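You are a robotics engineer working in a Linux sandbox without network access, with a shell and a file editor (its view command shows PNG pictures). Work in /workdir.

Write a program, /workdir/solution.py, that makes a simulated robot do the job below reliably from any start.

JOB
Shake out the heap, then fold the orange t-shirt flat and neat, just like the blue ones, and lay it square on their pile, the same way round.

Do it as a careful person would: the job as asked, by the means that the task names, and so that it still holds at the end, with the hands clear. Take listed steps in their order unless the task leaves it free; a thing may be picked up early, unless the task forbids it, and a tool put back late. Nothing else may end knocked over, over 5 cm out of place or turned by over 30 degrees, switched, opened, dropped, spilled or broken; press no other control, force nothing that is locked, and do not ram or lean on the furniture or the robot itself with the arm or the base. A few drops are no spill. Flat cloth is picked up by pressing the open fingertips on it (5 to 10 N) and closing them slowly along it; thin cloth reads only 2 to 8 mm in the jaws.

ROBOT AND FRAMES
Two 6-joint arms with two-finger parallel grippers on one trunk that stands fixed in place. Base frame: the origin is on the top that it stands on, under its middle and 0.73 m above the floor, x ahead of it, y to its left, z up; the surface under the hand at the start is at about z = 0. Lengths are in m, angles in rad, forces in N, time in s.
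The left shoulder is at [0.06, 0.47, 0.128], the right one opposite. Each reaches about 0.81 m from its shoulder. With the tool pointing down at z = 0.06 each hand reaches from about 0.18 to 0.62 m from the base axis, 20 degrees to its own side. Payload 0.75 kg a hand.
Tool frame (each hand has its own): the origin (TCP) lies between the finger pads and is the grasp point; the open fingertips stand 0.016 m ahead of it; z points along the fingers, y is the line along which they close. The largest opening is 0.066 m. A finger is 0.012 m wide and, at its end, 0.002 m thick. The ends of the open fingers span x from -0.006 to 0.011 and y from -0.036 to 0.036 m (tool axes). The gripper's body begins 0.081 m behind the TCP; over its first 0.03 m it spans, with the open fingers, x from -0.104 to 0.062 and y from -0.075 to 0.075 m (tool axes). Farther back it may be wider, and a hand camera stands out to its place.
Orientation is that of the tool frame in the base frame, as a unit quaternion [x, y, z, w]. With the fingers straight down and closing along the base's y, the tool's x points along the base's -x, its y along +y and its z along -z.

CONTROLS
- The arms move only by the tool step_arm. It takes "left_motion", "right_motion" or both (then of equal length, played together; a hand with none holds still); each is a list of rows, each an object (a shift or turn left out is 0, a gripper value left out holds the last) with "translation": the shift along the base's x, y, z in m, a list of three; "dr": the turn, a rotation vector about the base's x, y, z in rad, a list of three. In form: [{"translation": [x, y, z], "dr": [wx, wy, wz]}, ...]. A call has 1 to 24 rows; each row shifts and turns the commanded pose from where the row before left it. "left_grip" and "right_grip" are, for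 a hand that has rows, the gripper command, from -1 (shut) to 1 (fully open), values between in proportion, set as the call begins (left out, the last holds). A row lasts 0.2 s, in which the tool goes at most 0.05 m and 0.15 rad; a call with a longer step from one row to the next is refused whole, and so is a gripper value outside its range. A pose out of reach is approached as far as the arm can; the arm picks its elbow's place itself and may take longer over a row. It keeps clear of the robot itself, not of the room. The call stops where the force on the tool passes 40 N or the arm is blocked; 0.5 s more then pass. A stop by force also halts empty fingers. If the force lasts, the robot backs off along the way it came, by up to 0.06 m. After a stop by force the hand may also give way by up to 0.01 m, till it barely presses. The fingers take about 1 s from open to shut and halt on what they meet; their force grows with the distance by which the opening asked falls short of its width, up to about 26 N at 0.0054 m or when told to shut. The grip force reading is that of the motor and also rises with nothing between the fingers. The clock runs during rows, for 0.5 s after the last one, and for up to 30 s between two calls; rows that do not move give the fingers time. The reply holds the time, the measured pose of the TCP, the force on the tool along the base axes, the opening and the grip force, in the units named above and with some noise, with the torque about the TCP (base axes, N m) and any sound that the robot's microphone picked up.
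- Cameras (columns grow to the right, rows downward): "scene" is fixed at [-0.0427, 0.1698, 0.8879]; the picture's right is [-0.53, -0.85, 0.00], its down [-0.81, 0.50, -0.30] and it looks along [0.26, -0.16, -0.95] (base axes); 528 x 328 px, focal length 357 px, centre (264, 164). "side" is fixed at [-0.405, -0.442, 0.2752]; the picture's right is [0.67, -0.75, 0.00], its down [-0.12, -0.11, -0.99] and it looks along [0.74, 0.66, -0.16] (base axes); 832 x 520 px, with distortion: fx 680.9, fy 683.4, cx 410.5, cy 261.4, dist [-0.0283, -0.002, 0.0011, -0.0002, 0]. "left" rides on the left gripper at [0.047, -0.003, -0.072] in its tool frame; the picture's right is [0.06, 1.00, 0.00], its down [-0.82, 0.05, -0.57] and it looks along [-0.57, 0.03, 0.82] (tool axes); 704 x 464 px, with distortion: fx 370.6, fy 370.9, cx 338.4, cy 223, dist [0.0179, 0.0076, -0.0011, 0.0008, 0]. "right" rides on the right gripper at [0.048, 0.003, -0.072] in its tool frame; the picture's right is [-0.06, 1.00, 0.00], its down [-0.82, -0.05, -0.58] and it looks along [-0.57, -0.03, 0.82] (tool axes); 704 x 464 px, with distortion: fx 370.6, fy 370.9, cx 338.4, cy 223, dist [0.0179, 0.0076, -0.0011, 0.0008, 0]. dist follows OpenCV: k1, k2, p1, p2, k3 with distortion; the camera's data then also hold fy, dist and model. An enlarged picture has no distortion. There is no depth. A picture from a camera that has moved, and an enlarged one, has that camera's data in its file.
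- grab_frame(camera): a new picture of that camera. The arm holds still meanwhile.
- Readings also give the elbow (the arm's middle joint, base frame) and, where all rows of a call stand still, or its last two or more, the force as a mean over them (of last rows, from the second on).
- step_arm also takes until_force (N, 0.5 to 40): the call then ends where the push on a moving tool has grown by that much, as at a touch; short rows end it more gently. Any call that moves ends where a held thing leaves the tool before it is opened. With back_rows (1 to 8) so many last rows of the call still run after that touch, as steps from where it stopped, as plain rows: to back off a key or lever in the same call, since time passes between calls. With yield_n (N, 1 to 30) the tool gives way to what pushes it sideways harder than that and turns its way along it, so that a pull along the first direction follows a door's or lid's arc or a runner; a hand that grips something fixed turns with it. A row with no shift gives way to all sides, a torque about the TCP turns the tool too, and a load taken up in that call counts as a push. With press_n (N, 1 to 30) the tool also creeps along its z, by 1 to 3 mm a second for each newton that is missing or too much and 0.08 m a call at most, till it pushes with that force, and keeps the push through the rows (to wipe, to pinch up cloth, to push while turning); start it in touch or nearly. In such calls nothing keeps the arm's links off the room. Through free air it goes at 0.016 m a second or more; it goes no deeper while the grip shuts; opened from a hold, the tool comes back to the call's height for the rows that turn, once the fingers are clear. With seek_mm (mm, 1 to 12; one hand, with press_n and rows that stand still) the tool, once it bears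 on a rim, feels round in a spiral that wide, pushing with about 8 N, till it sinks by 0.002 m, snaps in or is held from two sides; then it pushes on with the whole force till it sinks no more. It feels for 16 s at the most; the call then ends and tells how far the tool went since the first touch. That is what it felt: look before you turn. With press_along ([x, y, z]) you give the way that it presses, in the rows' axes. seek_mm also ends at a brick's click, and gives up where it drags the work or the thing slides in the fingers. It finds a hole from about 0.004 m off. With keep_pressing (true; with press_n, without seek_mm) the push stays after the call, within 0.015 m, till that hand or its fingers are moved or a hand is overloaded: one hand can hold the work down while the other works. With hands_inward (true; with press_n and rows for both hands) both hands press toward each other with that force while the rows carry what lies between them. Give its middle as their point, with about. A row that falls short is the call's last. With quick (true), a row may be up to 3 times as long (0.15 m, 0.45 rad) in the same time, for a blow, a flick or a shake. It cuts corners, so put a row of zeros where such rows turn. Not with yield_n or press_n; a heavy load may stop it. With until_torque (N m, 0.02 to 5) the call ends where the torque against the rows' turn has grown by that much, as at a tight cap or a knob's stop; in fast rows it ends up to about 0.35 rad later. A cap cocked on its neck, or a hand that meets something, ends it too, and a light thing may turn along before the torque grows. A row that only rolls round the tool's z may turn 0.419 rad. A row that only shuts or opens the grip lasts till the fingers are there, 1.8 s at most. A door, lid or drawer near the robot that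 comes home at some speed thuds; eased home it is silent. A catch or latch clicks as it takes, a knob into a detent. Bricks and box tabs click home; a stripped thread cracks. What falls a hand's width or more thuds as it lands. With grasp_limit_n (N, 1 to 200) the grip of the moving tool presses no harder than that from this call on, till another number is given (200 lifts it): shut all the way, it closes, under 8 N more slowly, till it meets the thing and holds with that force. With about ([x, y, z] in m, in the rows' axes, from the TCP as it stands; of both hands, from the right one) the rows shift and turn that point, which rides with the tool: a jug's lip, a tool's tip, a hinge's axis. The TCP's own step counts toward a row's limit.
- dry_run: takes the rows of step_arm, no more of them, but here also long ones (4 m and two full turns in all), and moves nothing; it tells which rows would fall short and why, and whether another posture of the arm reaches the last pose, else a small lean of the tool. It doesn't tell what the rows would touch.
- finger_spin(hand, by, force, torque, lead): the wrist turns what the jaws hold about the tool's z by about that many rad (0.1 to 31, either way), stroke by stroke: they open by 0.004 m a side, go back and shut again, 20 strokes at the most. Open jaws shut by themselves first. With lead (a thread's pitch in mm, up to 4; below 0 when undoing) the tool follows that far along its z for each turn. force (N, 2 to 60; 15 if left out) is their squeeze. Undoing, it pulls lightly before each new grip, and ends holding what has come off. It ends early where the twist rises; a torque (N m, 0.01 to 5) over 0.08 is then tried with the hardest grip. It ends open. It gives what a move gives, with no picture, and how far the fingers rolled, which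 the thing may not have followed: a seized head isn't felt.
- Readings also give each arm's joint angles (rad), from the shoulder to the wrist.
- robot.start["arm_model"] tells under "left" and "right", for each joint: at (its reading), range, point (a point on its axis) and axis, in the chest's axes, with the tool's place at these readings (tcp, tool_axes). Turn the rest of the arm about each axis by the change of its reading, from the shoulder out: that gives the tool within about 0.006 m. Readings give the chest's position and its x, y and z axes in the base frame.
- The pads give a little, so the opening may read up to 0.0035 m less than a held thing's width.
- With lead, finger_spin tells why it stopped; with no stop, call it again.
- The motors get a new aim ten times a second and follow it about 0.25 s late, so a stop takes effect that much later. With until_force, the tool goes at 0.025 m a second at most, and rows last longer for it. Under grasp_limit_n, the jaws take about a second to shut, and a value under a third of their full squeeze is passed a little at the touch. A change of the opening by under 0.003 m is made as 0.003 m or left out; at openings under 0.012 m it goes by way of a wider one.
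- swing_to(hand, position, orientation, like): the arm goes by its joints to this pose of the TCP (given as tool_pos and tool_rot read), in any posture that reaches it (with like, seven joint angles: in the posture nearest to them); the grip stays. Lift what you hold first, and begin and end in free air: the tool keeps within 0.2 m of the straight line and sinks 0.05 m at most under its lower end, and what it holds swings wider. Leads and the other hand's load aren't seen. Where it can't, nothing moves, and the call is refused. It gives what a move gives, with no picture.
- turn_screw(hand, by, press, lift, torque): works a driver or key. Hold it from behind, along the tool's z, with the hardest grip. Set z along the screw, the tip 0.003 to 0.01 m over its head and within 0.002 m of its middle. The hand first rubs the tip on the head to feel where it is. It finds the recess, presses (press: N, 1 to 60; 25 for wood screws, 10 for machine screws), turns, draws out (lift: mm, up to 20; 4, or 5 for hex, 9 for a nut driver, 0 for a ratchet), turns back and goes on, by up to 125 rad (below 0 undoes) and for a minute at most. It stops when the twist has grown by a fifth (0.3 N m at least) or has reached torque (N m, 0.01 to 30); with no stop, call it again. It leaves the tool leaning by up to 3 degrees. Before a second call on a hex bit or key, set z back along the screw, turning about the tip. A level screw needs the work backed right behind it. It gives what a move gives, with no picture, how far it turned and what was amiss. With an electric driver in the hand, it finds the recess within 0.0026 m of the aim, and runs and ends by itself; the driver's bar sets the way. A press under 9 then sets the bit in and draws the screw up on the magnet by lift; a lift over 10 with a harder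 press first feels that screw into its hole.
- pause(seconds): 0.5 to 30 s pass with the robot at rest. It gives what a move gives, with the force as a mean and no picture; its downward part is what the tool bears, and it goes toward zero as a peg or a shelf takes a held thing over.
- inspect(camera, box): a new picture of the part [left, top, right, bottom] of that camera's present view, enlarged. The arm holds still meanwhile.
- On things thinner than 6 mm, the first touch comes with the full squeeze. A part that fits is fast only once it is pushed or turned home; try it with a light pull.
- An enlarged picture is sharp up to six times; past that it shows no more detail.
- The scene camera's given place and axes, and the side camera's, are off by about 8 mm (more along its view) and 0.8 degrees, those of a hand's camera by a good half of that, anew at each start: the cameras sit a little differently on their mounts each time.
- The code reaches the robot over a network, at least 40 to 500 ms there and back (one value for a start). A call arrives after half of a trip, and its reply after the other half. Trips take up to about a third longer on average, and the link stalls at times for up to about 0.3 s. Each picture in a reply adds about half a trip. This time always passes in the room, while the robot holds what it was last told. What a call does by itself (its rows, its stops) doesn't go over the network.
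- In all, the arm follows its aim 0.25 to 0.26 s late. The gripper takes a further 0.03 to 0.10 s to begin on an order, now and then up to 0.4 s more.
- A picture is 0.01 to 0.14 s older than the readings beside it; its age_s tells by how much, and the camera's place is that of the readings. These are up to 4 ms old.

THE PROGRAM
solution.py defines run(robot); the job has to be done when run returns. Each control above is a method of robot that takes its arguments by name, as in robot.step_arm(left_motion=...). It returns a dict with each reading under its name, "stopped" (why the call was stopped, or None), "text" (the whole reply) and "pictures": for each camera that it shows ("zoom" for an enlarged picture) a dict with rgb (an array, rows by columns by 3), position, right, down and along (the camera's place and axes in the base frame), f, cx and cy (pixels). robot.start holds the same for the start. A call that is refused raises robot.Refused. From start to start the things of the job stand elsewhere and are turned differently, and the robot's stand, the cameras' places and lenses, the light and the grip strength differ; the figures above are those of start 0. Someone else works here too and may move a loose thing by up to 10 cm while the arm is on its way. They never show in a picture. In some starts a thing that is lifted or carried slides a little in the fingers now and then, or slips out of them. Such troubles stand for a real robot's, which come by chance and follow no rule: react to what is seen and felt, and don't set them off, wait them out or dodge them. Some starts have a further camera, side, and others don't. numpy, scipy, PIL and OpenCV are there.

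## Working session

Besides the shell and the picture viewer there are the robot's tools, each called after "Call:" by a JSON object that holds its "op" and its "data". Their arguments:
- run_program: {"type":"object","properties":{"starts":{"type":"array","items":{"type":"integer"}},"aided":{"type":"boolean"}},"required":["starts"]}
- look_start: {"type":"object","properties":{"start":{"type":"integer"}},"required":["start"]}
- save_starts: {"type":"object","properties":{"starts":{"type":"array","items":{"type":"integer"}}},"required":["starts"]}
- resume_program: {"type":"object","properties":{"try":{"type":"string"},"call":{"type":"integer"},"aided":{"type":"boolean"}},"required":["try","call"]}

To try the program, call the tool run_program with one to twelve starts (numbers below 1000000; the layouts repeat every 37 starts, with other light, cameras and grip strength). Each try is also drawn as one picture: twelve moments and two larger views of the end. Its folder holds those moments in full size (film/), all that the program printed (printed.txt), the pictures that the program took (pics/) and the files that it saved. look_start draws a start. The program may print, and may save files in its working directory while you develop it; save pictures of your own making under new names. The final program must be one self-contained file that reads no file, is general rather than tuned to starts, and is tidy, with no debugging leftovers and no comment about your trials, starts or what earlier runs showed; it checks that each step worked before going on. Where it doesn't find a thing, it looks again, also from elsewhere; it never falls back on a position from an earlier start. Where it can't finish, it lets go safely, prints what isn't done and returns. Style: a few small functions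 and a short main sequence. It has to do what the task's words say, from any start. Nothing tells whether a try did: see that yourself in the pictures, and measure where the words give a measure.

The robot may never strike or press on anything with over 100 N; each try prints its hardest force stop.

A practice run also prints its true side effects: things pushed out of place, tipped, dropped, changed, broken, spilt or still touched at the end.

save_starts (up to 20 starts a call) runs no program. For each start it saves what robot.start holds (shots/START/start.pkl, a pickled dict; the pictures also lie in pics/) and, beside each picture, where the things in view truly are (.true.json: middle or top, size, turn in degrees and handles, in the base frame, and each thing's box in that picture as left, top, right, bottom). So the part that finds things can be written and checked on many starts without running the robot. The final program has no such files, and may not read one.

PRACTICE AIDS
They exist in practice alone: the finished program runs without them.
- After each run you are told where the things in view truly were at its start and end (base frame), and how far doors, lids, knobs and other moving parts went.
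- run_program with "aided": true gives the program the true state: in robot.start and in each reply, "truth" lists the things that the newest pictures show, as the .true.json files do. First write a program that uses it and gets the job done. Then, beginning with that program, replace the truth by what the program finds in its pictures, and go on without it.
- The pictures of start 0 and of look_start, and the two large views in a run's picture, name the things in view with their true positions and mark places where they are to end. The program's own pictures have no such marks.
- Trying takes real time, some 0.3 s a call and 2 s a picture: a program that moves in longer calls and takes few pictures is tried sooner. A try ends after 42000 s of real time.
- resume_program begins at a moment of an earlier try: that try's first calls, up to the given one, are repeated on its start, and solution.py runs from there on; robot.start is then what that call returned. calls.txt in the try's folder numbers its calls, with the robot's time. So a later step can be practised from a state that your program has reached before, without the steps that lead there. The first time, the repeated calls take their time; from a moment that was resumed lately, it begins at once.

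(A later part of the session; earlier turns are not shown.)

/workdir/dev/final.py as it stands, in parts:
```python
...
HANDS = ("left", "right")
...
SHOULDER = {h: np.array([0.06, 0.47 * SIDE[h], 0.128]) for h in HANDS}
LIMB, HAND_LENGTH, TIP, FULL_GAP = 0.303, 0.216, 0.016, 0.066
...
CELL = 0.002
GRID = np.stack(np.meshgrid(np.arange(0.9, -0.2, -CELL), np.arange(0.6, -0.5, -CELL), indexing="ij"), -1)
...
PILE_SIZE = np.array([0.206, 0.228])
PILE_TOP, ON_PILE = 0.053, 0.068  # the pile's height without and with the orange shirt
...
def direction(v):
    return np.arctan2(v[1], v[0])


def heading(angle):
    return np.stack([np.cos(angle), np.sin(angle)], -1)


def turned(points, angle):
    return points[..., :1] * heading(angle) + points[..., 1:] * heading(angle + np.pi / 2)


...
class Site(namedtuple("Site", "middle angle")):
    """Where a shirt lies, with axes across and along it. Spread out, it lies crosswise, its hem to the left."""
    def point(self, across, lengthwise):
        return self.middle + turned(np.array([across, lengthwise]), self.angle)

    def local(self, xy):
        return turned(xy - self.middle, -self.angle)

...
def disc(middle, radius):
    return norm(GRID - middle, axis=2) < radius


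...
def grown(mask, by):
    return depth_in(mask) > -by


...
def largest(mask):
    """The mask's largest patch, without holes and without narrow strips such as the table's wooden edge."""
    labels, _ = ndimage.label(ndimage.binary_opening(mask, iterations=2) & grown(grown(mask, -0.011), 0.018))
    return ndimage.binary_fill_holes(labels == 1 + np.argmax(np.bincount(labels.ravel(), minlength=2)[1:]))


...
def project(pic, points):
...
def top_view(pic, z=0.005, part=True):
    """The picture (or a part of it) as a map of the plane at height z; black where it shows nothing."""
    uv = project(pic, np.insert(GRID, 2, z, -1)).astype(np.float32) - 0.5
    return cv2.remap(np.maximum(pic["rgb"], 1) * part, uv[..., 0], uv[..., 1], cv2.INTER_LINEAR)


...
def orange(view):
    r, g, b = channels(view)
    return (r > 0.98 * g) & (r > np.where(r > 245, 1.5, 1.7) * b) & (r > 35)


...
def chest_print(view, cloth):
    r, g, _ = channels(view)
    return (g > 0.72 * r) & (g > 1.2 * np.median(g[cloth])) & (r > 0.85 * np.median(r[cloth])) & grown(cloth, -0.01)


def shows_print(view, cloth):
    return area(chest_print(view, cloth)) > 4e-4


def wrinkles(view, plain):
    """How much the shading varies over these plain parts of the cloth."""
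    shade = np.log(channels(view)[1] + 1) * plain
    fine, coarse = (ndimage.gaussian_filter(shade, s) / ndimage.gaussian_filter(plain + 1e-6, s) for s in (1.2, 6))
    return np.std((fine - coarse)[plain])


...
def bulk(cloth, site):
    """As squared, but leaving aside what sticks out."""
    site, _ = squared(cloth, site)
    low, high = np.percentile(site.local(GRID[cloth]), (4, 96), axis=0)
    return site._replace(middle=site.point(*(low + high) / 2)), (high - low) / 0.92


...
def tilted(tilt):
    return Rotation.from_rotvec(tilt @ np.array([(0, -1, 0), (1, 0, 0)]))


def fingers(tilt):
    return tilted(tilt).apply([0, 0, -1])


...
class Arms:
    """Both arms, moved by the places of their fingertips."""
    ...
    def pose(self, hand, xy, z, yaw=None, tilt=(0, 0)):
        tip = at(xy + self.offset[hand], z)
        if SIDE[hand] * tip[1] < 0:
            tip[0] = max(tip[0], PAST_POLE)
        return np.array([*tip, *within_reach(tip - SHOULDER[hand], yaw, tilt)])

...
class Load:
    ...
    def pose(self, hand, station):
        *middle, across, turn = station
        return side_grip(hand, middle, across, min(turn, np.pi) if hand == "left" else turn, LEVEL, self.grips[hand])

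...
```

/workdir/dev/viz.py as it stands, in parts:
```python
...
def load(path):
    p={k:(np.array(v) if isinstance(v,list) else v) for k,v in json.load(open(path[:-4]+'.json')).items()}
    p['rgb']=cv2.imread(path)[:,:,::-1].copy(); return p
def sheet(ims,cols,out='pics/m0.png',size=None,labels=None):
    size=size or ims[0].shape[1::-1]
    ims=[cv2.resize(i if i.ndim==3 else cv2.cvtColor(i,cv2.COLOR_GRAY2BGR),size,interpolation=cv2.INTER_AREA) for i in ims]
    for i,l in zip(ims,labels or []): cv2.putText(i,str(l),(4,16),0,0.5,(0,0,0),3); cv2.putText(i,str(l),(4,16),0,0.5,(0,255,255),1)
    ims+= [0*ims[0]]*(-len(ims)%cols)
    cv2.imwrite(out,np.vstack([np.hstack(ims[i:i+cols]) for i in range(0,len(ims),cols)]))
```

```bash
cd /workdir && cat > /tmp/arc.py <<'EOF'
import sys; sys.path.insert(0,'/workdir/dev')
from final import *
from scipy.spatial import cKDTree
np.set_printoptions(precision=3,suppress=True,linewidth=200)
def box(x,y,z): return np.array(list(product(*[np.linspace(*r,2+int((r[1]-r[0])/0.008)) for r in (x,y,z)])))
PARTS={'prot':box((-0.104,-0.04),(-0.025,0.025),(-0.14,-0.085)),'rail':box((-0.03,0.025),(-0.075,0.075),(-0.12,-0.081)),'cam':box((0.03,0.075),(-0.022,0.022),(-0.115,-0.06)),'body':box((-0.03,0.03),(-0.03,0.03),(-0.22,-0.12))}
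def hand(h,pose):
    R=tilted(pose[4:])*Rotation.from_rotvec([0,0,pose[3]])*Rotation.from_quat([0,1,0,0]); tcp=pose[:3]-TIP*fingers(pose[4:])
    P={k:R.apply(v)+tcp for k,v in PARTS.items()}
    w=tcp-0.2*fingers(pose[4:])-SHOULDER[h]; s=norm(w); sl=np.arccos(w[2]/s)+np.arccos(min(1,s/(2*LIMB))); f=Rotation.from_euler('ZY',[direction(w),sl])
    P['fore']=SHOULDER[h]+w+f.apply(box((-0.025,0.025),(-0.035,0.035),(-0.3,0.02)))
    return P
def gap(L,R):
    a,b=hand('left',L),hand('right',R)
    return min((cKDTree(a[i]).query(b[j])[0].min(),i,j) for i in a for j in ('prot','rail'))
A=Arms.__new__(Arms); A.offset={h:np.zeros(2) for h in HANDS}
def run(Lx,dx,dy,wayx,slack,arc,tl=-0.45,tr=0.1,ang=0):
    drawn=np.array([(Lx,0.255),(Lx-dx,0.255-dy)]); way=np.array([wayx,-0.37]); ends=drawn[0]+way+turned(drawn-drawn[0],direction(way)+np.pi/2); ends[1,0]+=slack
    poses={h:[A.pose(h,(drawn+p*(ends-drawn))[i],z,ang,turned(np.array([(tl,tr+e)[i],(pl,pr)[i]]),ang)) for p,z,pl,pr,e in [(0,0.06,-0.2,-0.2,0)]+arc] for i,h in enumerate(HANDS)}
    g=[gap(poses['left'][k]*(1-u)+poses['left'][k+1]*u,poses['right'][k]*(1-u)+poses['right'][k+1]*u) for k in range(len(arc)) for u in (1/3,2/3,1)]
    wr=[(p[:3]-0.216*fingers(p[4:]))[:2] for p in poses['right']]
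    print(np.array([x[0] for x in g]),min(g)[1:]); return poses,wr
base=[(0.2,0.15,0,0,0),(0.5,0.17,0.2,0.2,0),(0.78,0.135,0.5,0.5,0),(0.95,0.07,0.6,0.6,0),(1,0.022,0.6,0.6,0)]
cases=[(0.276,0.136,-0.04,-0.01,0.03),(0.284,0.13,-0.002,-0.019,0.03),(0.339,0.138,-0.012,-0.05,0.02),(0.27,0.155,0.02,-0.01,0.03),(0.2,0.135,-0.02,0.03,0.03)]
if __name__=='__main__':
  for name,arc in dict(base=base,
    a=[(0.2,0.15,-0.2,0.1,0),(0.5,0.17,-0.2,0.4,0),(0.78,0.135,0.0,0.6,0),(0.95,0.07,0.6,0.6,0),(1,0.022,0.6,0.6,0)],
    b=[(0.2,0.15,0,0.3,0),(0.5,0.17,0.2,0.6,0),(0.78,0.135,0.5,0.6,0),(0.95,0.07,0.6,0.6,0),(1,0.022,0.6,0.6,0)],
    c=[(0.2,0.15,0,0,0),(0.5,0.17,0.2,0.2,0.1),(0.78,0.135,0.5,0.5,0.15),(0.95,0.07,0.6,0.6,0.1),(1,0.022,0.6,0.6,0.1)],
    d=[(0.2,0.15,-0.2,0.6,0),(0.5,0.17,-0.2,0.6,0),(0.78,0.135,-0.2,0.6,0),(0.95,0.07,0.6,0.6,0),(1,0.022,0.6,0.6,0)]).items():
    print(name)
    for i,c in enumerate(cases):
        p,wr=run(*c,arc)
        if i==0 and name in('base','d'): print(np.hstack([p['left'],p['right'],wr]))
EOF
timeout 500 python3 /tmp/arc.py
```

```text
base
[0.03  0.014 0.012 0.005 0.001 0.002 0.001 0.001 0.001 0.001 0.001 0.001 0.001 0.001 0.002] ('cam', 'prot')
[[ 0.276  0.255  0.06   0.    -0.45  -0.2    0.14   0.295  0.06   0.     0.112  1.076  0.12   0.105]
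 [ 0.274  0.181  0.15   0.    -0.45   0.     0.144  0.222  0.15   0.     0.188  0.725  0.107  0.079]
 [ 0.271  0.07   0.17   0.    -0.408  0.12   0.151  0.112  0.17   0.     0.114  0.289  0.126  0.05 ]
 [ 0.268 -0.034  0.135  0.    -0.19  -0.128  0.156  0.009  0.135  0.     0.1    0.5    0.136 -0.094]
 [ 0.267 -0.096  0.07   0.    -0.131 -0.274  0.16  -0.053  0.07   0.     0.1    0.6    0.14  -0.175]
 [ 0.266 -0.115  0.022  0.    -0.131 -0.305  0.161 -0.071  0.022  0.     0.095  0.581  0.142 -0.19 ]]
[0.044 0.03  0.017 0.004 0.001 0.001 0.002 0.001 0.008 0.004 0.001 0.002 0.002 0.003 0.004] ('rail', 'prot')
[0.048 0.035 0.027 0.014 0.004 0.001 0.002 0.001 0.002 0.006 0.01  0.006 0.006 0.006 0.006] ('cam', 'prot')
[0.061 0.048 0.037 0.026 0.019 0.013 0.006 0.017 0.034 0.031 0.028 0.027 0.026 0.025 0.025] ('cam', 'prot')
[0.03  0.015 0.007 0.003 0.003 0.002 0.002 0.001 0.001 0.01  0.014 0.011 0.01  0.009 0.008] ('cam', 'prot')
a
[0.035 0.024 0.015 0.007 0.002 0.001 0.002 0.002 0.001 0.002 0.001 0.001 0.001 0.001 0.002] ('cam', 'prot')
[0.05  0.041 0.033 0.025 0.018 0.011 0.017 0.022 0.026 0.017 0.008 0.002 0.002 0.003 0.004] ('rail', 'prot')
[0.053 0.043 0.035 0.023 0.012 0.003 0.004 0.01  0.016 0.016 0.016 0.006 0.006 0.006 0.006] ('cam', 'prot')
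[0.066 0.058 0.049 0.045 0.04  0.036 0.04  0.045 0.051 0.044 0.035 0.027 0.026 0.025 0.025] ('rail', 'prot')
[0.036 0.028 0.02  0.014 0.008 0.004 0.006 0.011 0.015 0.019 0.02  0.011 0.01  0.009 0.008] ('cam', 'prot')
b
[0.029 0.012 0.008 0.003 0.002 0.002 0.001 0.    0.001 0.001 0.002 0.001 0.001 0.001 0.002] ('cam', 'prot')
[0.043 0.028 0.013 0.009 0.005 0.002 0.008 0.014 0.008 0.004 0.003 0.002 0.002 0.003 0.004] ('rail', 'prot')
[0.046 0.031 0.019 0.009 0.003 0.002 0.002 0.004 0.007 0.011 0.009 0.006 0.006 0.006 0.006] ('cam', 'prot')
[0.061 0.047 0.034 0.031 0.028 0.026 0.031 0.038 0.034 0.031 0.029 0.027 0.026 0.025 0.025] ('rail', 'prot')
[0.03  0.015 0.006 0.003 0.003 0.001 0.002 0.003 0.011 0.016 0.014 0.011 0.01  0.009 0.008] ('cam', 'prot')
c
[0.03  0.014 0.012 0.008 0.004 0.005 0.002 0.001 0.001 0.    0.001 0.004 0.004 0.004 0.003] ('cam', 'prot')
[0.044 0.03  0.017 0.009 0.005 0.003 0.002 0.002 0.016 0.019 0.014 0.009 0.008 0.007 0.006] ('cam', 'prot')
[0.048 0.035 0.027 0.018 0.011 0.006 0.003 0.001 0.004 0.01  0.015 0.018 0.017 0.016 0.015] ('cam', 'prot')
[0.061 0.048 0.037 0.031 0.029 0.027 0.021 0.024 0.041 0.047 0.042 0.038 0.036 0.035 0.033] ('cam', 'prot')
[0.03  0.015 0.007 0.006 0.006 0.01  0.004 0.003 0.006 0.015 0.023 0.022 0.021 0.02  0.019] ('cam', 'prot')
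d
[0.035 0.022 0.01  0.004 0.004 0.002 0.002 0.002 0.002 0.001 0.001 0.001 0.001 0.001 0.002] ('cam', 'prot')
[[ 0.276  0.255  0.06   0.    -0.45  -0.2    0.14   0.295  0.06   0.     0.112  1.076  0.12   0.105]
 [ 0.274  0.181  0.15   0.    -0.45  -0.2    0.144  0.222  0.15   0.     0.117  0.739  0.121  0.077]
 [ 0.271  0.07   0.17   0.    -0.45  -0.2    0.151  0.112  0.17   0.     0.1    0.6    0.13  -0.01 ]
 [ 0.268 -0.034  0.135  0.    -0.439 -0.228  0.156  0.009  0.135  0.     0.1    0.6    0.136 -0.112]
 [ 0.267 -0.096  0.07   0.    -0.131 -0.274  0.16  -0.053  0.07   0.     0.1    0.6    0.14  -0.175]
 [ 0.266 -0.115  0.022  0.    -0.131 -0.305  0.161 -0.071  0.022  0.     0.095  0.581  0.142 -0.19 ]]
[0.049 0.041 0.032 0.032 0.031 0.03  0.03  0.031 0.031 0.022 0.011 0.002 0.002 0.003 0.004] ('rail', 'prot')
[0.051 0.039 0.027 0.023 0.019 0.015 0.016 0.018 0.019 0.018 0.017 0.006 0.006 0.006 0.006] ('rail', 'prot')
[0.069 0.064 0.059 0.058 0.056 0.055 0.055 0.054 0.054 0.05  0.038 0.027 0.026 0.025 0.025] ('rail', 'prot')
[0.036 0.028 0.019 0.02  0.021 0.021 0.022 0.023 0.024 0.025 0.021 0.011 0.01  0.009 0.008] ('rail', 'prot')
```

```bash
cd /workdir && cat > /tmp/tz.py <<'EOF'
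import glob,json,numpy as np
for f in sorted(glob.glob('/workdir/runs/049*/log.txt')+glob.glob('/workdir/runs/050*/log.txt')):
    t=None;s=''
    for l in open(f):
        if 'TRUTH' in l: t=json.loads(l.split('TRUTH')[1])
        if l.startswith('strip'): s=f"strip {t['top_z']}"
        if l.startswith('packet'): s+=f" packet {t['top_z']} {t['centre'][2]}"
        if l.startswith('neat'): print(f.split('/')[-2],s,'| pile',round(t['top_z']-0.053,3),round(t['centre'][2]-0.053,3),l.strip()); s=''
EOF
python3 /tmp/tz.py; python3 - <<'EOF'
import json,glob
j=json.load(open(glob.glob('/workdir/shots/0/pics/*scene.true.json')[0]))
for t in (j if isinstance(j,list) else j.get('things',j)): print(t)
EOF
cat > /tmp/arc2.py <<'EOF'
import sys; sys.path.insert(0,'/tmp')
from arc import *
arc=[(0.2,0.15,-0.12,0.6,0),(0.5,0.17,-0.12,0.6,0),(0.78,0.135,-0.12,0.6,0),(0.95,0.07,-0.12,0.6,0),(1,0.022,-0.12,0.6,0)]
for i,c in enumerate(cases):
    p,wr=run(*c,arc)
    if i in(0,3): print(np.hstack([p['left'],p['right'],wr]))
EOF
python3 /tmp/arc2.py
```

```text
049_start261 strip 0.038 packet 0.047 0.013 | pile 0.067 0.018 neat out 0.011 fill 1.01 wr 0.024 col 0.028 mid 0.020 collar 0.016
049_start267 strip 0.035 packet 0.041 0.012 | pile 0.042 0.016 neat out 0.009 fill 1.01 wr 0.024 col 0.040 mid 0.009 collar 0.002
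049_start267 strip 0.032 packet 0.051 0.013 | pile 0.041 0.017 neat out 0.011 fill 1.00 wr 0.016 col 0.029 mid 0.004 collar 0.016
049_start268 strip 0.036 packet 0.041 0.011 | pile 0.038 0.013 neat out 0.010 fill 1.00 wr 0.017 col 0.022 mid 0.023 collar 0.026
049_start269 strip 0.031 packet 0.042 0.012 | pile 0.041 0.017 neat out 0.010 fill 1.00 wr 0.021 col 0.058 mid 0.003 collar 0.006
049_start269 strip 0.034 packet 0.05 0.013 | pile 0.048 0.016 neat out 0.014 fill 1.00 wr 0.033 col 0.032 mid 0.014 collar 0.002
049_start269  | pile 0.052 0.014 neat out 0.013 fill 1.00 wr 0.040 col 0.043 mid 0.016 collar 0.014
049_start270 strip 0.034 packet 0.04 0.012 | pile 0.04 0.014 neat out 0.009 fill 1.00 wr 0.023 col 0.042 mid 0.008 collar 0.018
049_start270  | pile 0.034 0.014 neat out 0.011 fill 1.00 wr 0.018 col 0.032 mid 0.012 collar 0.012
049_start270 strip 0.037 packet 0.042 0.013 | pile 0.044 0.017 neat out 0.009 fill 1.00 wr 0.017 col 0.026 mid 0.008 collar 0.008
049_start276 strip 0.047 packet 0.051 0.013 | pile 0.041 0.017 neat out 0.008 fill 1.00 wr 0.020 col 0.040 mid 0.002 collar 0.030
049_start278 strip 0.028 packet 0.05 0.013 | pile 0.04 0.016 neat out 0.009 fill 1.01 wr 0.018 col 0.038 mid 0.006 collar 0.006
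049_start278  | pile 0.037 0.014 neat out 0.010 fill 1.01 wr 0.015 col 0.039 mid 0.011 collar 0.014
049_start280 strip 0.027 packet 0.039 0.012 | pile 0.039 0.015 neat out 0.013 fill 1.00 wr 0.027 col 0.035 mid 0.003 collar 0.016
049_start280  | pile 0.042 0.016 neat out 0.012 fill 1.01 wr 0.026 col 0.029 mid 0.007 collar 0.016
049_start285 strip 0.035 packet 0.045 0.013 | pile 0.049 0.015 neat out 0.013 fill 0.99 wr 0.032 col 0.053 mid 0.018 collar 0.002
049_start287 strip 0.032 packet 0.047 0.014 | pile 0.041 0.017 neat out 0.011 fill 1.01 wr 0.014 col 0.021 mid 0.001 collar 0.012
049_start287 strip 0.03 packet 0.054 0.014 | pile 0.046 0.018 neat out 0.016 fill 1.00 wr 0.019 col 0.023 mid 0.012 collar 0.004
049_start291 strip 0.044 packet 0.045 0.013 | pile 0.043 0.017 neat out 0.009 fill 1.00 wr 0.020 col 0.030 mid 0.022 collar 0.020
049_start291 strip 0.032 packet 0.046 0.014 | pile 0.037 0.016 neat out 0.008 fill 1.00 wr 0.018 col 0.029 mid 0.007 collar 0.008
049_start291  | pile 0.039 0.015 neat out 0.009 fill 1.00 wr 0.017 col 0.032 mid 0.010 collar 0.010
050_start298 strip 0.039 packet 0.048 0.013 | pile 0.042 0.017 neat out 0.015 fill 1.01 wr 0.020 col 0.027 mid 0.003
050_start298  | pile 0.044 0.016 neat out 0.013 fill 1.01 wr 0.022 col 0.034 mid 0.002
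050_start300 strip 0.038 packet 0.04 0.013 | pile 0.044 0.017 neat out 0.012 fill 1.00 wr 0.017 col 0.027 mid 0.005
050_start300  | pile 0.038 0.015 neat out 0.013 fill 1.00 wr 0.014 col 0.028 mid 0.007
050_start300 strip 0.034 packet 0.048 0.013 | pile 0.05 0.018 neat out 0.010 fill 1.00 wr 0.026 col 0.028 mid 0.004
050_start306 strip 0.035 packet 0.049 0.013 | pile 0.046 0.018 neat out 0.012 fill 1.01 wr 0.034 col 0.049 mid 0.005
050_start306  | pile 0.043 0.016 neat out 0.014 fill 1.00 wr 0.022 col 0.043 mid 0.008
050_start310 strip 0.035 packet 0.044 0.013 | pile 0.044 0.016 neat out 0.013 fill 1.01 wr 0.031 col 0.050 mid 0.016
050_start310  | pile 0.041 0.015 neat out 0.013 fill 1.01 wr 0.045 col 0.057 mid 0.016
050_start310 strip 0.036 packet 0.056 0.014 | pile 0.039 0.017 neat out 0.012 fill 1.01 wr 0.017 col 0.026 mid 0.017
050_start310  | pile 0.044 0.016 neat out 0.010 fill 1.01 wr 0.032 col 0.038 mid 0.024
050_start314 strip 0.038 packet 0.046 0.013 | pile 0.05 0.016 neat out 0.013 fill 0.99 wr 0.017 col 0.031 mid 0.007
050_start314  | pile 0.048 0.015 neat out 0.012 fill 1.00 wr 0.024 col 0.033 mid 0.009
050_start315 strip 0.036 packet 0.048 0.014 | pile 0.043 0.015 neat out 0.009 fill 1.01 wr 0.039 col 0.065 mid 0.011
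050_start316 strip 0.033 packet 0.042 0.013 | pile 0.053 0.016 neat out 0.012 fill 1.00 wr 0.027 col 0.047 mid 0.012
050_start316  | pile 0.05 0.015 neat out 0.011 fill 1.00 wr 0.023 col 0.047 mid 0.010
050_start320 strip 0.035 packet 0.038 0.012 | pile 0.038 0.015 neat out 0.009 fill 1.00 wr 0.012 col 0.024 mid 0.005
050_start320  | pile 0.04 0.014 neat out 0.011 fill 1.00 wr 0.027 col 0.035 mid 0.001
050_start320 strip 0.031 packet 0.051 0.013 | pile 0.05 0.017 neat out 0.011 fill 1.00 wr 0.027 col 0.050 mid 0.002
050_start321 strip 0.036 packet 0.042 0.012 | pile 0.04 0.016 neat out 0.010 fill 1.01 wr 0.017 col 0.027 mid 0.001
050_start321  | pile 0.038 0.015 neat out 0.007 fill 1.01 wr 0.022 col 0.039 mid 0.003
050_start321 strip 0.034 packet 0.047 0.013 | pile 0.045 0.019 neat out 0.007 fill 1.01 wr 0.020 col 0.033 mid 0.007
050_start329 strip 0.031 packet 0.042 0.012 | pile 0.038 0.015 neat out 0.013 fill 1.00 wr 0.012 col 0.030 mid 0.002
050_start329  | pile 0.038 0.014 neat out 0.010 fill 1.00 wr 0.028 col 0.044 mid 0.007
050_start329  | pile 0.038 0.014 neat out 0.011 fill 1.00 wr 0.026 col 0.043 mid 0.007
{'name': 'orange t-shirt', 'centre': [0.138, -0.108, 0.036], 'corners': [[0.084, -0.191, 0.01], [0.15, -0.235, 0.011], [0.212, -0.014, 0.006], [0.117, 0.015, 0.017]], 'top_z': 0.13, 'own_corners': [[0.186, -0.167, 0.002], [0.117, -0.121, 0.002], [0.201, -0.022, 0.001], [0.121, -0.205, 0.001]], 'lies_open': 0.17, 'neck': [0.114, -0.001, 0.001], 'box': [263, 119, 352, 188]}
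{'name': 'folded blue t-shirt', 'centre': [0.492, 0.158, 0.043], 'size': [0.215, 0.244, 0.021], 'yaw': 62.0, 'tilt': 0, 'foot_top_z': [0.033, 0.053], 'box': [109, 56, 192, 136]}
{'name': 'folded blue t-shirt', 'centre': [0.481, 0.166, 0.022], 'size': [0.215, 0.244, 0.021], 'yaw': 59.0, 'tilt': 0, 'foot_top_z': [0.01, 0.034], 'box': [134, 125, 190, 142]}
{'name': 'guest laundry board', 'centre': [0.498, 0.161, 0.007], 'size': [0.22, 0.28, 0.013], 'yaw': 60.0, 'tilt': 0, 'foot_top_z': [0.0, 0.013], 'box': [115, 55, 194, 149]}
[0.033 0.018 0.005 0.003 0.003 0.001 0.001 0.002 0.002 0.001 0.005 0.008 0.009 0.009 0.009] ('cam', 'prot')
[[ 0.276  0.255  0.06   0.    -0.45  -0.2    0.14   0.295  0.06   0.     0.112  1.076  0.12   0.105]
 [ 0.274  0.181  0.15   0.    -0.45  -0.12   0.144  0.222  0.15   0.     0.117  0.739  0.121  0.077]
 [ 0.271  0.07   0.17   0.    -0.45  -0.12   0.151  0.112  0.17   0.     0.1    0.6    0.13  -0.01 ]
 [ 0.268 -0.034  0.135  0.    -0.408 -0.222  0.156  0.009  0.135  0.     0.1    0.6    0.136 -0.112]
 [ 0.267 -0.096  0.07   0.    -0.358 -0.374  0.16  -0.053  0.07   0.     0.1    0.6    0.14  -0.175]
 [ 0.266 -0.115  0.022  0.    -0.35  -0.403  0.161 -0.071  0.022  0.     0.095  0.581  0.142 -0.19 ]]
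[0.047 0.036 0.025 0.024 0.024 0.023 0.025 0.027 0.03  0.028 0.026 0.024 0.023 0.022 0.021] ('rail', 'prot')
[0.048 0.034 0.02  0.016 0.012 0.008 0.011 0.015 0.017 0.02  0.023 0.026 0.026 0.025 0.025] ('cam', 'prot')
[0.067 0.06  0.052 0.051 0.049 0.048 0.049 0.051 0.053 0.056 0.055 0.054 0.053 0.052 0.051] ('cam', 'prot')
[[ 0.27   0.255  0.06   0.    -0.45  -0.2    0.115  0.235  0.06   0.     0.168  0.677  0.081  0.1  ]
 [ 0.268  0.181  0.15   0.    -0.45  -0.12   0.119  0.162  0.15   0.     0.1    0.6    0.099  0.04 ]
 [ 0.265  0.07   0.17   0.    -0.45  -0.12   0.125  0.052  0.17   0.     0.1    0.6    0.104 -0.07 ]
 [ 0.262 -0.034  0.135  0.    -0.416 -0.204  0.13  -0.05   0.135  0.     0.1    0.6    0.11  -0.172]
 [ 0.261 -0.096  0.07   0.    -0.367 -0.356  0.134 -0.113  0.07   0.     0.1    0.6    0.113 -0.234]
 [ 0.26  -0.115  0.022  0.    -0.356 -0.394  0.135 -0.131  0.022  0.     0.089  0.551  0.116 -0.244]]
[0.033 0.023 0.012 0.013 0.014 0.014 0.015 0.016 0.017 0.022 0.028 0.032 0.031 0.03  0.029] ('cam', 'prot')
```

View /workdir/runs/051_start688015/film.png

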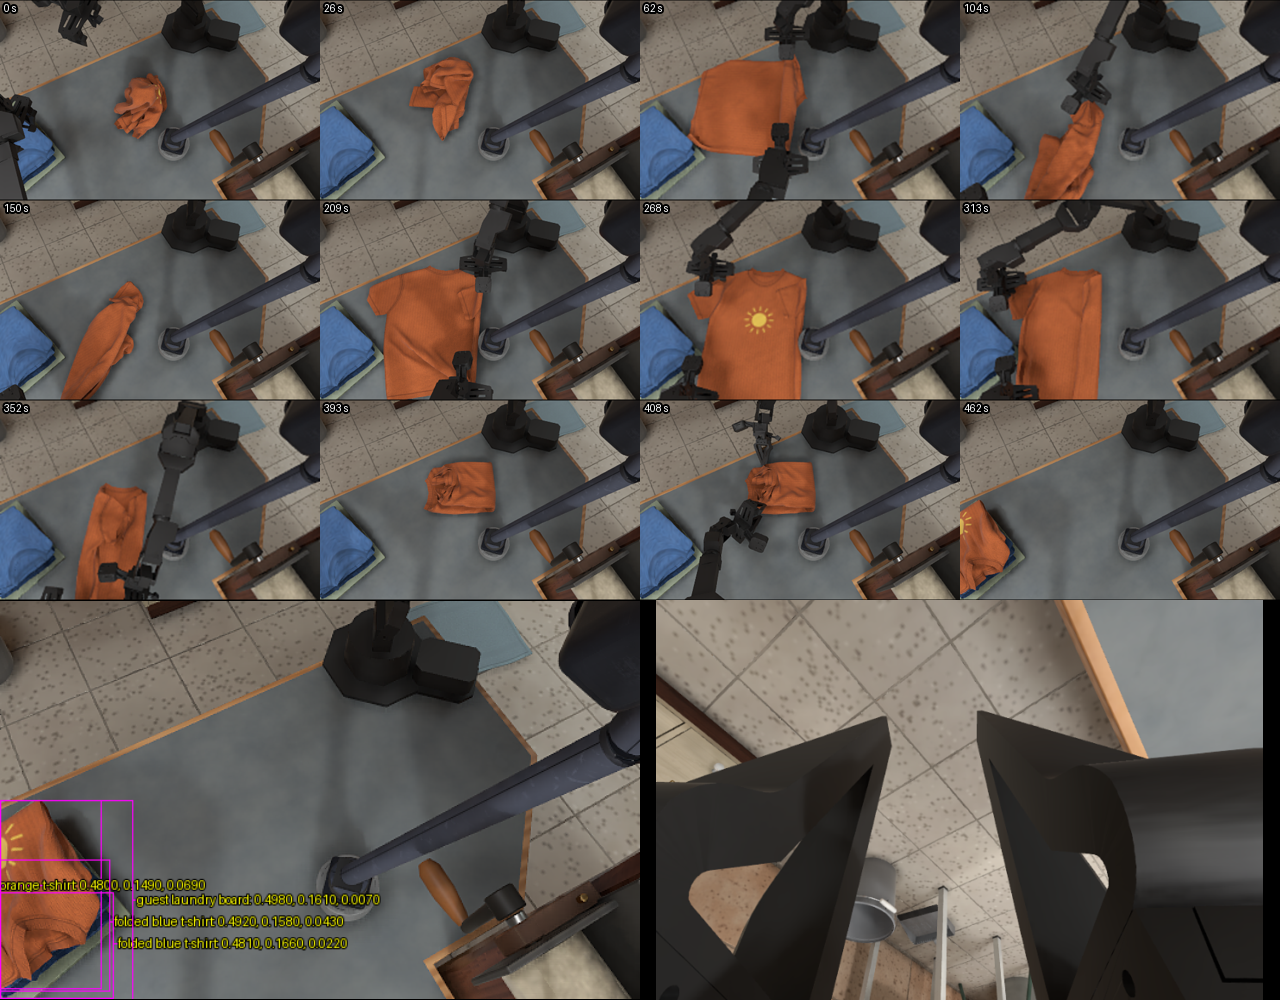

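```bash
cd /workdir && cat > /tmp/col2.py <<'EOF'
import sys,glob,pickle,json,re; sys.path.insert(0,'/workdir/dev')
import viz
from final import *
I=pickle.load(open('/tmp/insp.pkl','rb'))
# truths at inspections
T={}
for f in glob.glob('/workdir/runs/04[89]*/log.txt')+glob.glob('/workdir/runs/050*/log.txt'):
    r=f.split('/')[-2]; fs=sorted(glob.glob(f'/workdir/keep/{r}/*_left.png'),key=lambda s:int(s.split('/')[-1].split('_')[0])); n=0; last=None; t=None
    for l in open(f):
        if re.match(r'\d+ grab_frame camera=left',l): n+=1; last=fs[min(n,len(fs)-1)]; T[last]=t
        elif 'TRUTH' in l:
            t=json.loads(l.split('TRUTH')[1])
            if last: T[last]=t; last=None
def collar(pic, site):
    log = ndimage.gaussian_filter(np.log(pic["rgb"][..., 1] + 1.0), 0.6)
    on_cloth = ndimage.binary_erosion(orange(pic["rgb"]), iterations=3)
    seams = ndimage.maximum_filter(ndimage.grey_closing(log, 7) - log, 3) * on_cloth
    ranges = np.arange(-0.06, 0.061, CELL), np.arange(0.03, 0.071, CELL), np.arange(0.046, 0.065, 0.006)
    guesses = np.array(list(product(*ranges)))
    lowest, radii = guesses[:, None, :2], guesses[:, None, 2:]
    arcs = site.middle + turned(lowest + radii * ((0, 1) - heading(np.linspace(0.55, np.pi - 0.55, 31))), site.angle)
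    u, v = project(pic, np.insert(arcs, 2, ON_PILE, -1)).T - 0.5
    i=np.percentile(ndimage.map_coordinates(seams, (v, u), order=1), 20, axis=0).argmax()
    return guesses[i],arcs[i]
mm=lambda v:np.rint(1000*np.array(v)).astype(int)
rows=[]
for name,p,bs,bsize,k in I:
    bs=Site(*bs); pic=viz.load(p); view=top_view(pic,ON_PILE); cloth=grown(grown(largest(orange(view)),0.06),-0.06); s,size=bulk(cloth,bs)
    if not shows_print(view,cloth): continue
    g,arc=collar(pic,s); t=T.get(p); neck=turned(np.array(t['neck'][:2])-t['centre'][:2],-s.angle)[0] if t else np.nan
    sun=chest_print(view,cloth); places=s.local(GRID)
    chest=grown(cloth,-0.016)&~grown(sun,0.008)&~disc(s.point(0,0.11),0.08); sh=grown(cloth,-0.022)&(places[...,1]>0.03)
    turn=s.angle-bs.angle; off=max(abs(bs.local(s.middle))+abs(size-PILE_SIZE)/2)+0.05*abs(turn)
    W=220; a,c=np.meshgrid(np.linspace(-0.14,0.14,W),np.linspace(0.14,-0.14,W)); P=s.middle+turned(np.stack([a,c],-1),s.angle)
    uv=project(pic,np.insert(P,2,ON_PILE,-1)).astype('f4')-0.5
    im=cv2.remap(pic['rgb'][:,:,::-1].copy(),uv[...,0],uv[...,1],cv2.INTER_CUBIC)
    for q in s.local(arc[::5]): cv2.circle(im,(int((q[0]+0.14)/0.28*W),int((0.14-q[1])/0.28*W)),1,(255,255,0),-1)
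    rows.append(dict(name=name,k=k,collar=g[0],neck=neck,chest=wrinkles(view,chest),sh=wrinkles(view,sh),sun=places[sun].mean(0)-(0,-0.068),stick=np.max(abs(places[cloth])-size/2,0),size=size-PILE_SIZE,dsize=size-bsize,turn=turn,off=off,mid=bs.local(s.middle),im=im))
pickle.dump(rows,open('/tmp/rows.pkl','wb'))
for r in ('048','049','050','051'):
    R=[x for x in rows if x['name'].startswith(r) and x['k']==0]
    print(r,len(R),'collar',mm([x['collar'] for x in R]),np.mean([x['collar'] for x in R]).round(4),'sun',np.mean([x['sun'] for x in R],0).round(4),'size',np.mean([x['size'] for x in R],0).round(4),np.std([x['size'] for x in R],0).round(4),'dsize',np.mean([x['dsize'] for x in R],0).round(4),np.std([x['dsize'] for x in R],0).round(4),'mid',np.mean([x['mid'] for x in R],0).round(4),'turn',np.mean([x['turn'] for x in R]).round(3))
R=[x for x in rows if np.isfinite(x['neck'])]; d=np.array([x['neck']-x['collar'] for x in R]); print('neck-collar',mm(d),np.median(d),d.std())
EOF
timeout 560 python3 /tmp/col2.py
cat > /tmp/col3.py <<'EOF'
import sys,pickle; sys.path.insert(0,'/workdir/dev')
import viz,numpy as np
rows=pickle.load(open('/tmp/rows.pkl','rb'))
for x in rows: x['f']=max(x['chest']/0.038,x['sh']/0.056,abs(x['collar'])/0.023,np.linalg.norm(x['sun']*(1,0.6))/0.022)
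rows=sorted([x for x in rows if x['name']>'049'],key=lambda x:x['f']); print(np.round([x['f'] for x in rows],2))
R=[x for x in rows if 0.7<x['f']<1.4][:45]
viz.sheet([x['im'] for x in R],9,'/workdir/pics/m0.png',labels=[f"{x['f']:.2f} w{x['chest']*1000:.0f}/{x['sh']*1000:.0f} c{x['collar']*1000:.0f} n{x['neck']*1000:.0f}" for x in R])
EOF
python3 /tmp/col3.py
```

```text
048 6 collar [ 0 16 22 28 28 16] 0.0183 sun [ 0.0093 -0.0061] size [ 0.0185 -0.0053] [0.0059 0.0043] dsize [ 0.0261 -0.0017] [0.0062 0.0045] mid [-0.0036 -0.0063] turn -0.038
049 16 collar [16 12 18 30 -8  6 20 10 16  6 16  0 16  6 20 10] 0.0121 sun [ 0.0038 -0.0003] size [ 0.0045 -0.0061] [0.0133 0.0054] dsize [ 0.0141 -0.0061] [0.0128 0.0208] mid [-0.0041 -0.0156] turn 0.036
050 14 collar [ 4  8  6  8  0  4 -2 14 -2 10 16 12  0  8] 0.0061 sun [-0.0049 -0.003 ] size [ 0.0041 -0.006 ] [0.0084 0.0069] dsize [ 0.0127 -0.0022] [0.0084 0.0048] mid [0.0072 0.0049] turn -0.013
051 18 collar [ 20   6  30  14   8  -4   0  -6  -2  26   0   4   4   4  22  -4 -10   2] 0.0063 sun [ 0.0006 -0.0044] size [-0.0027 -0.0027] [0.0089 0.006 ] dsize [ 0.0046 -0.0004] [0.0097 0.005 ] mid [-0.0041 -0.0012] turn -0.006
neck-collar [-10   6   9   2   0  11   1   0  12   0  21  15  11   6   4   7   0  13  21   3   4  39   0   4  13   8   6   8  12  12  11   7  11  15  27  28  15  17  17
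  17  18  13  13  12   4   7   5  11  11   5   6   4] 0.009542033654501037 0.00817595835369418
[0.43 0.46 0.47 0.48 0.48 0.49 0.51 0.51 0.52 0.52 0.52 0.54 0.54 0.55 0.56 0.57 0.57 0.58 0.59 0.61 0.61 0.61 0.61 0.62 0.62 0.68 0.69 0.69 0.7  0.7  0.7
 0.7  0.7  0.71 0.71 0.72 0.72 0.73 0.76 0.76 0.78 0.78 0.78 0.79 0.8  0.8  0.84 0.84 0.84 0.87 0.87 0.88 0.88 0.88 0.89 0.9  0.91 0.94 0.95 0.98 0.98 0.99
 1.01 1.01 1.04 1.05 1.06 1.13 1.13 1.16 1.19 1.3  1.3 ]
```

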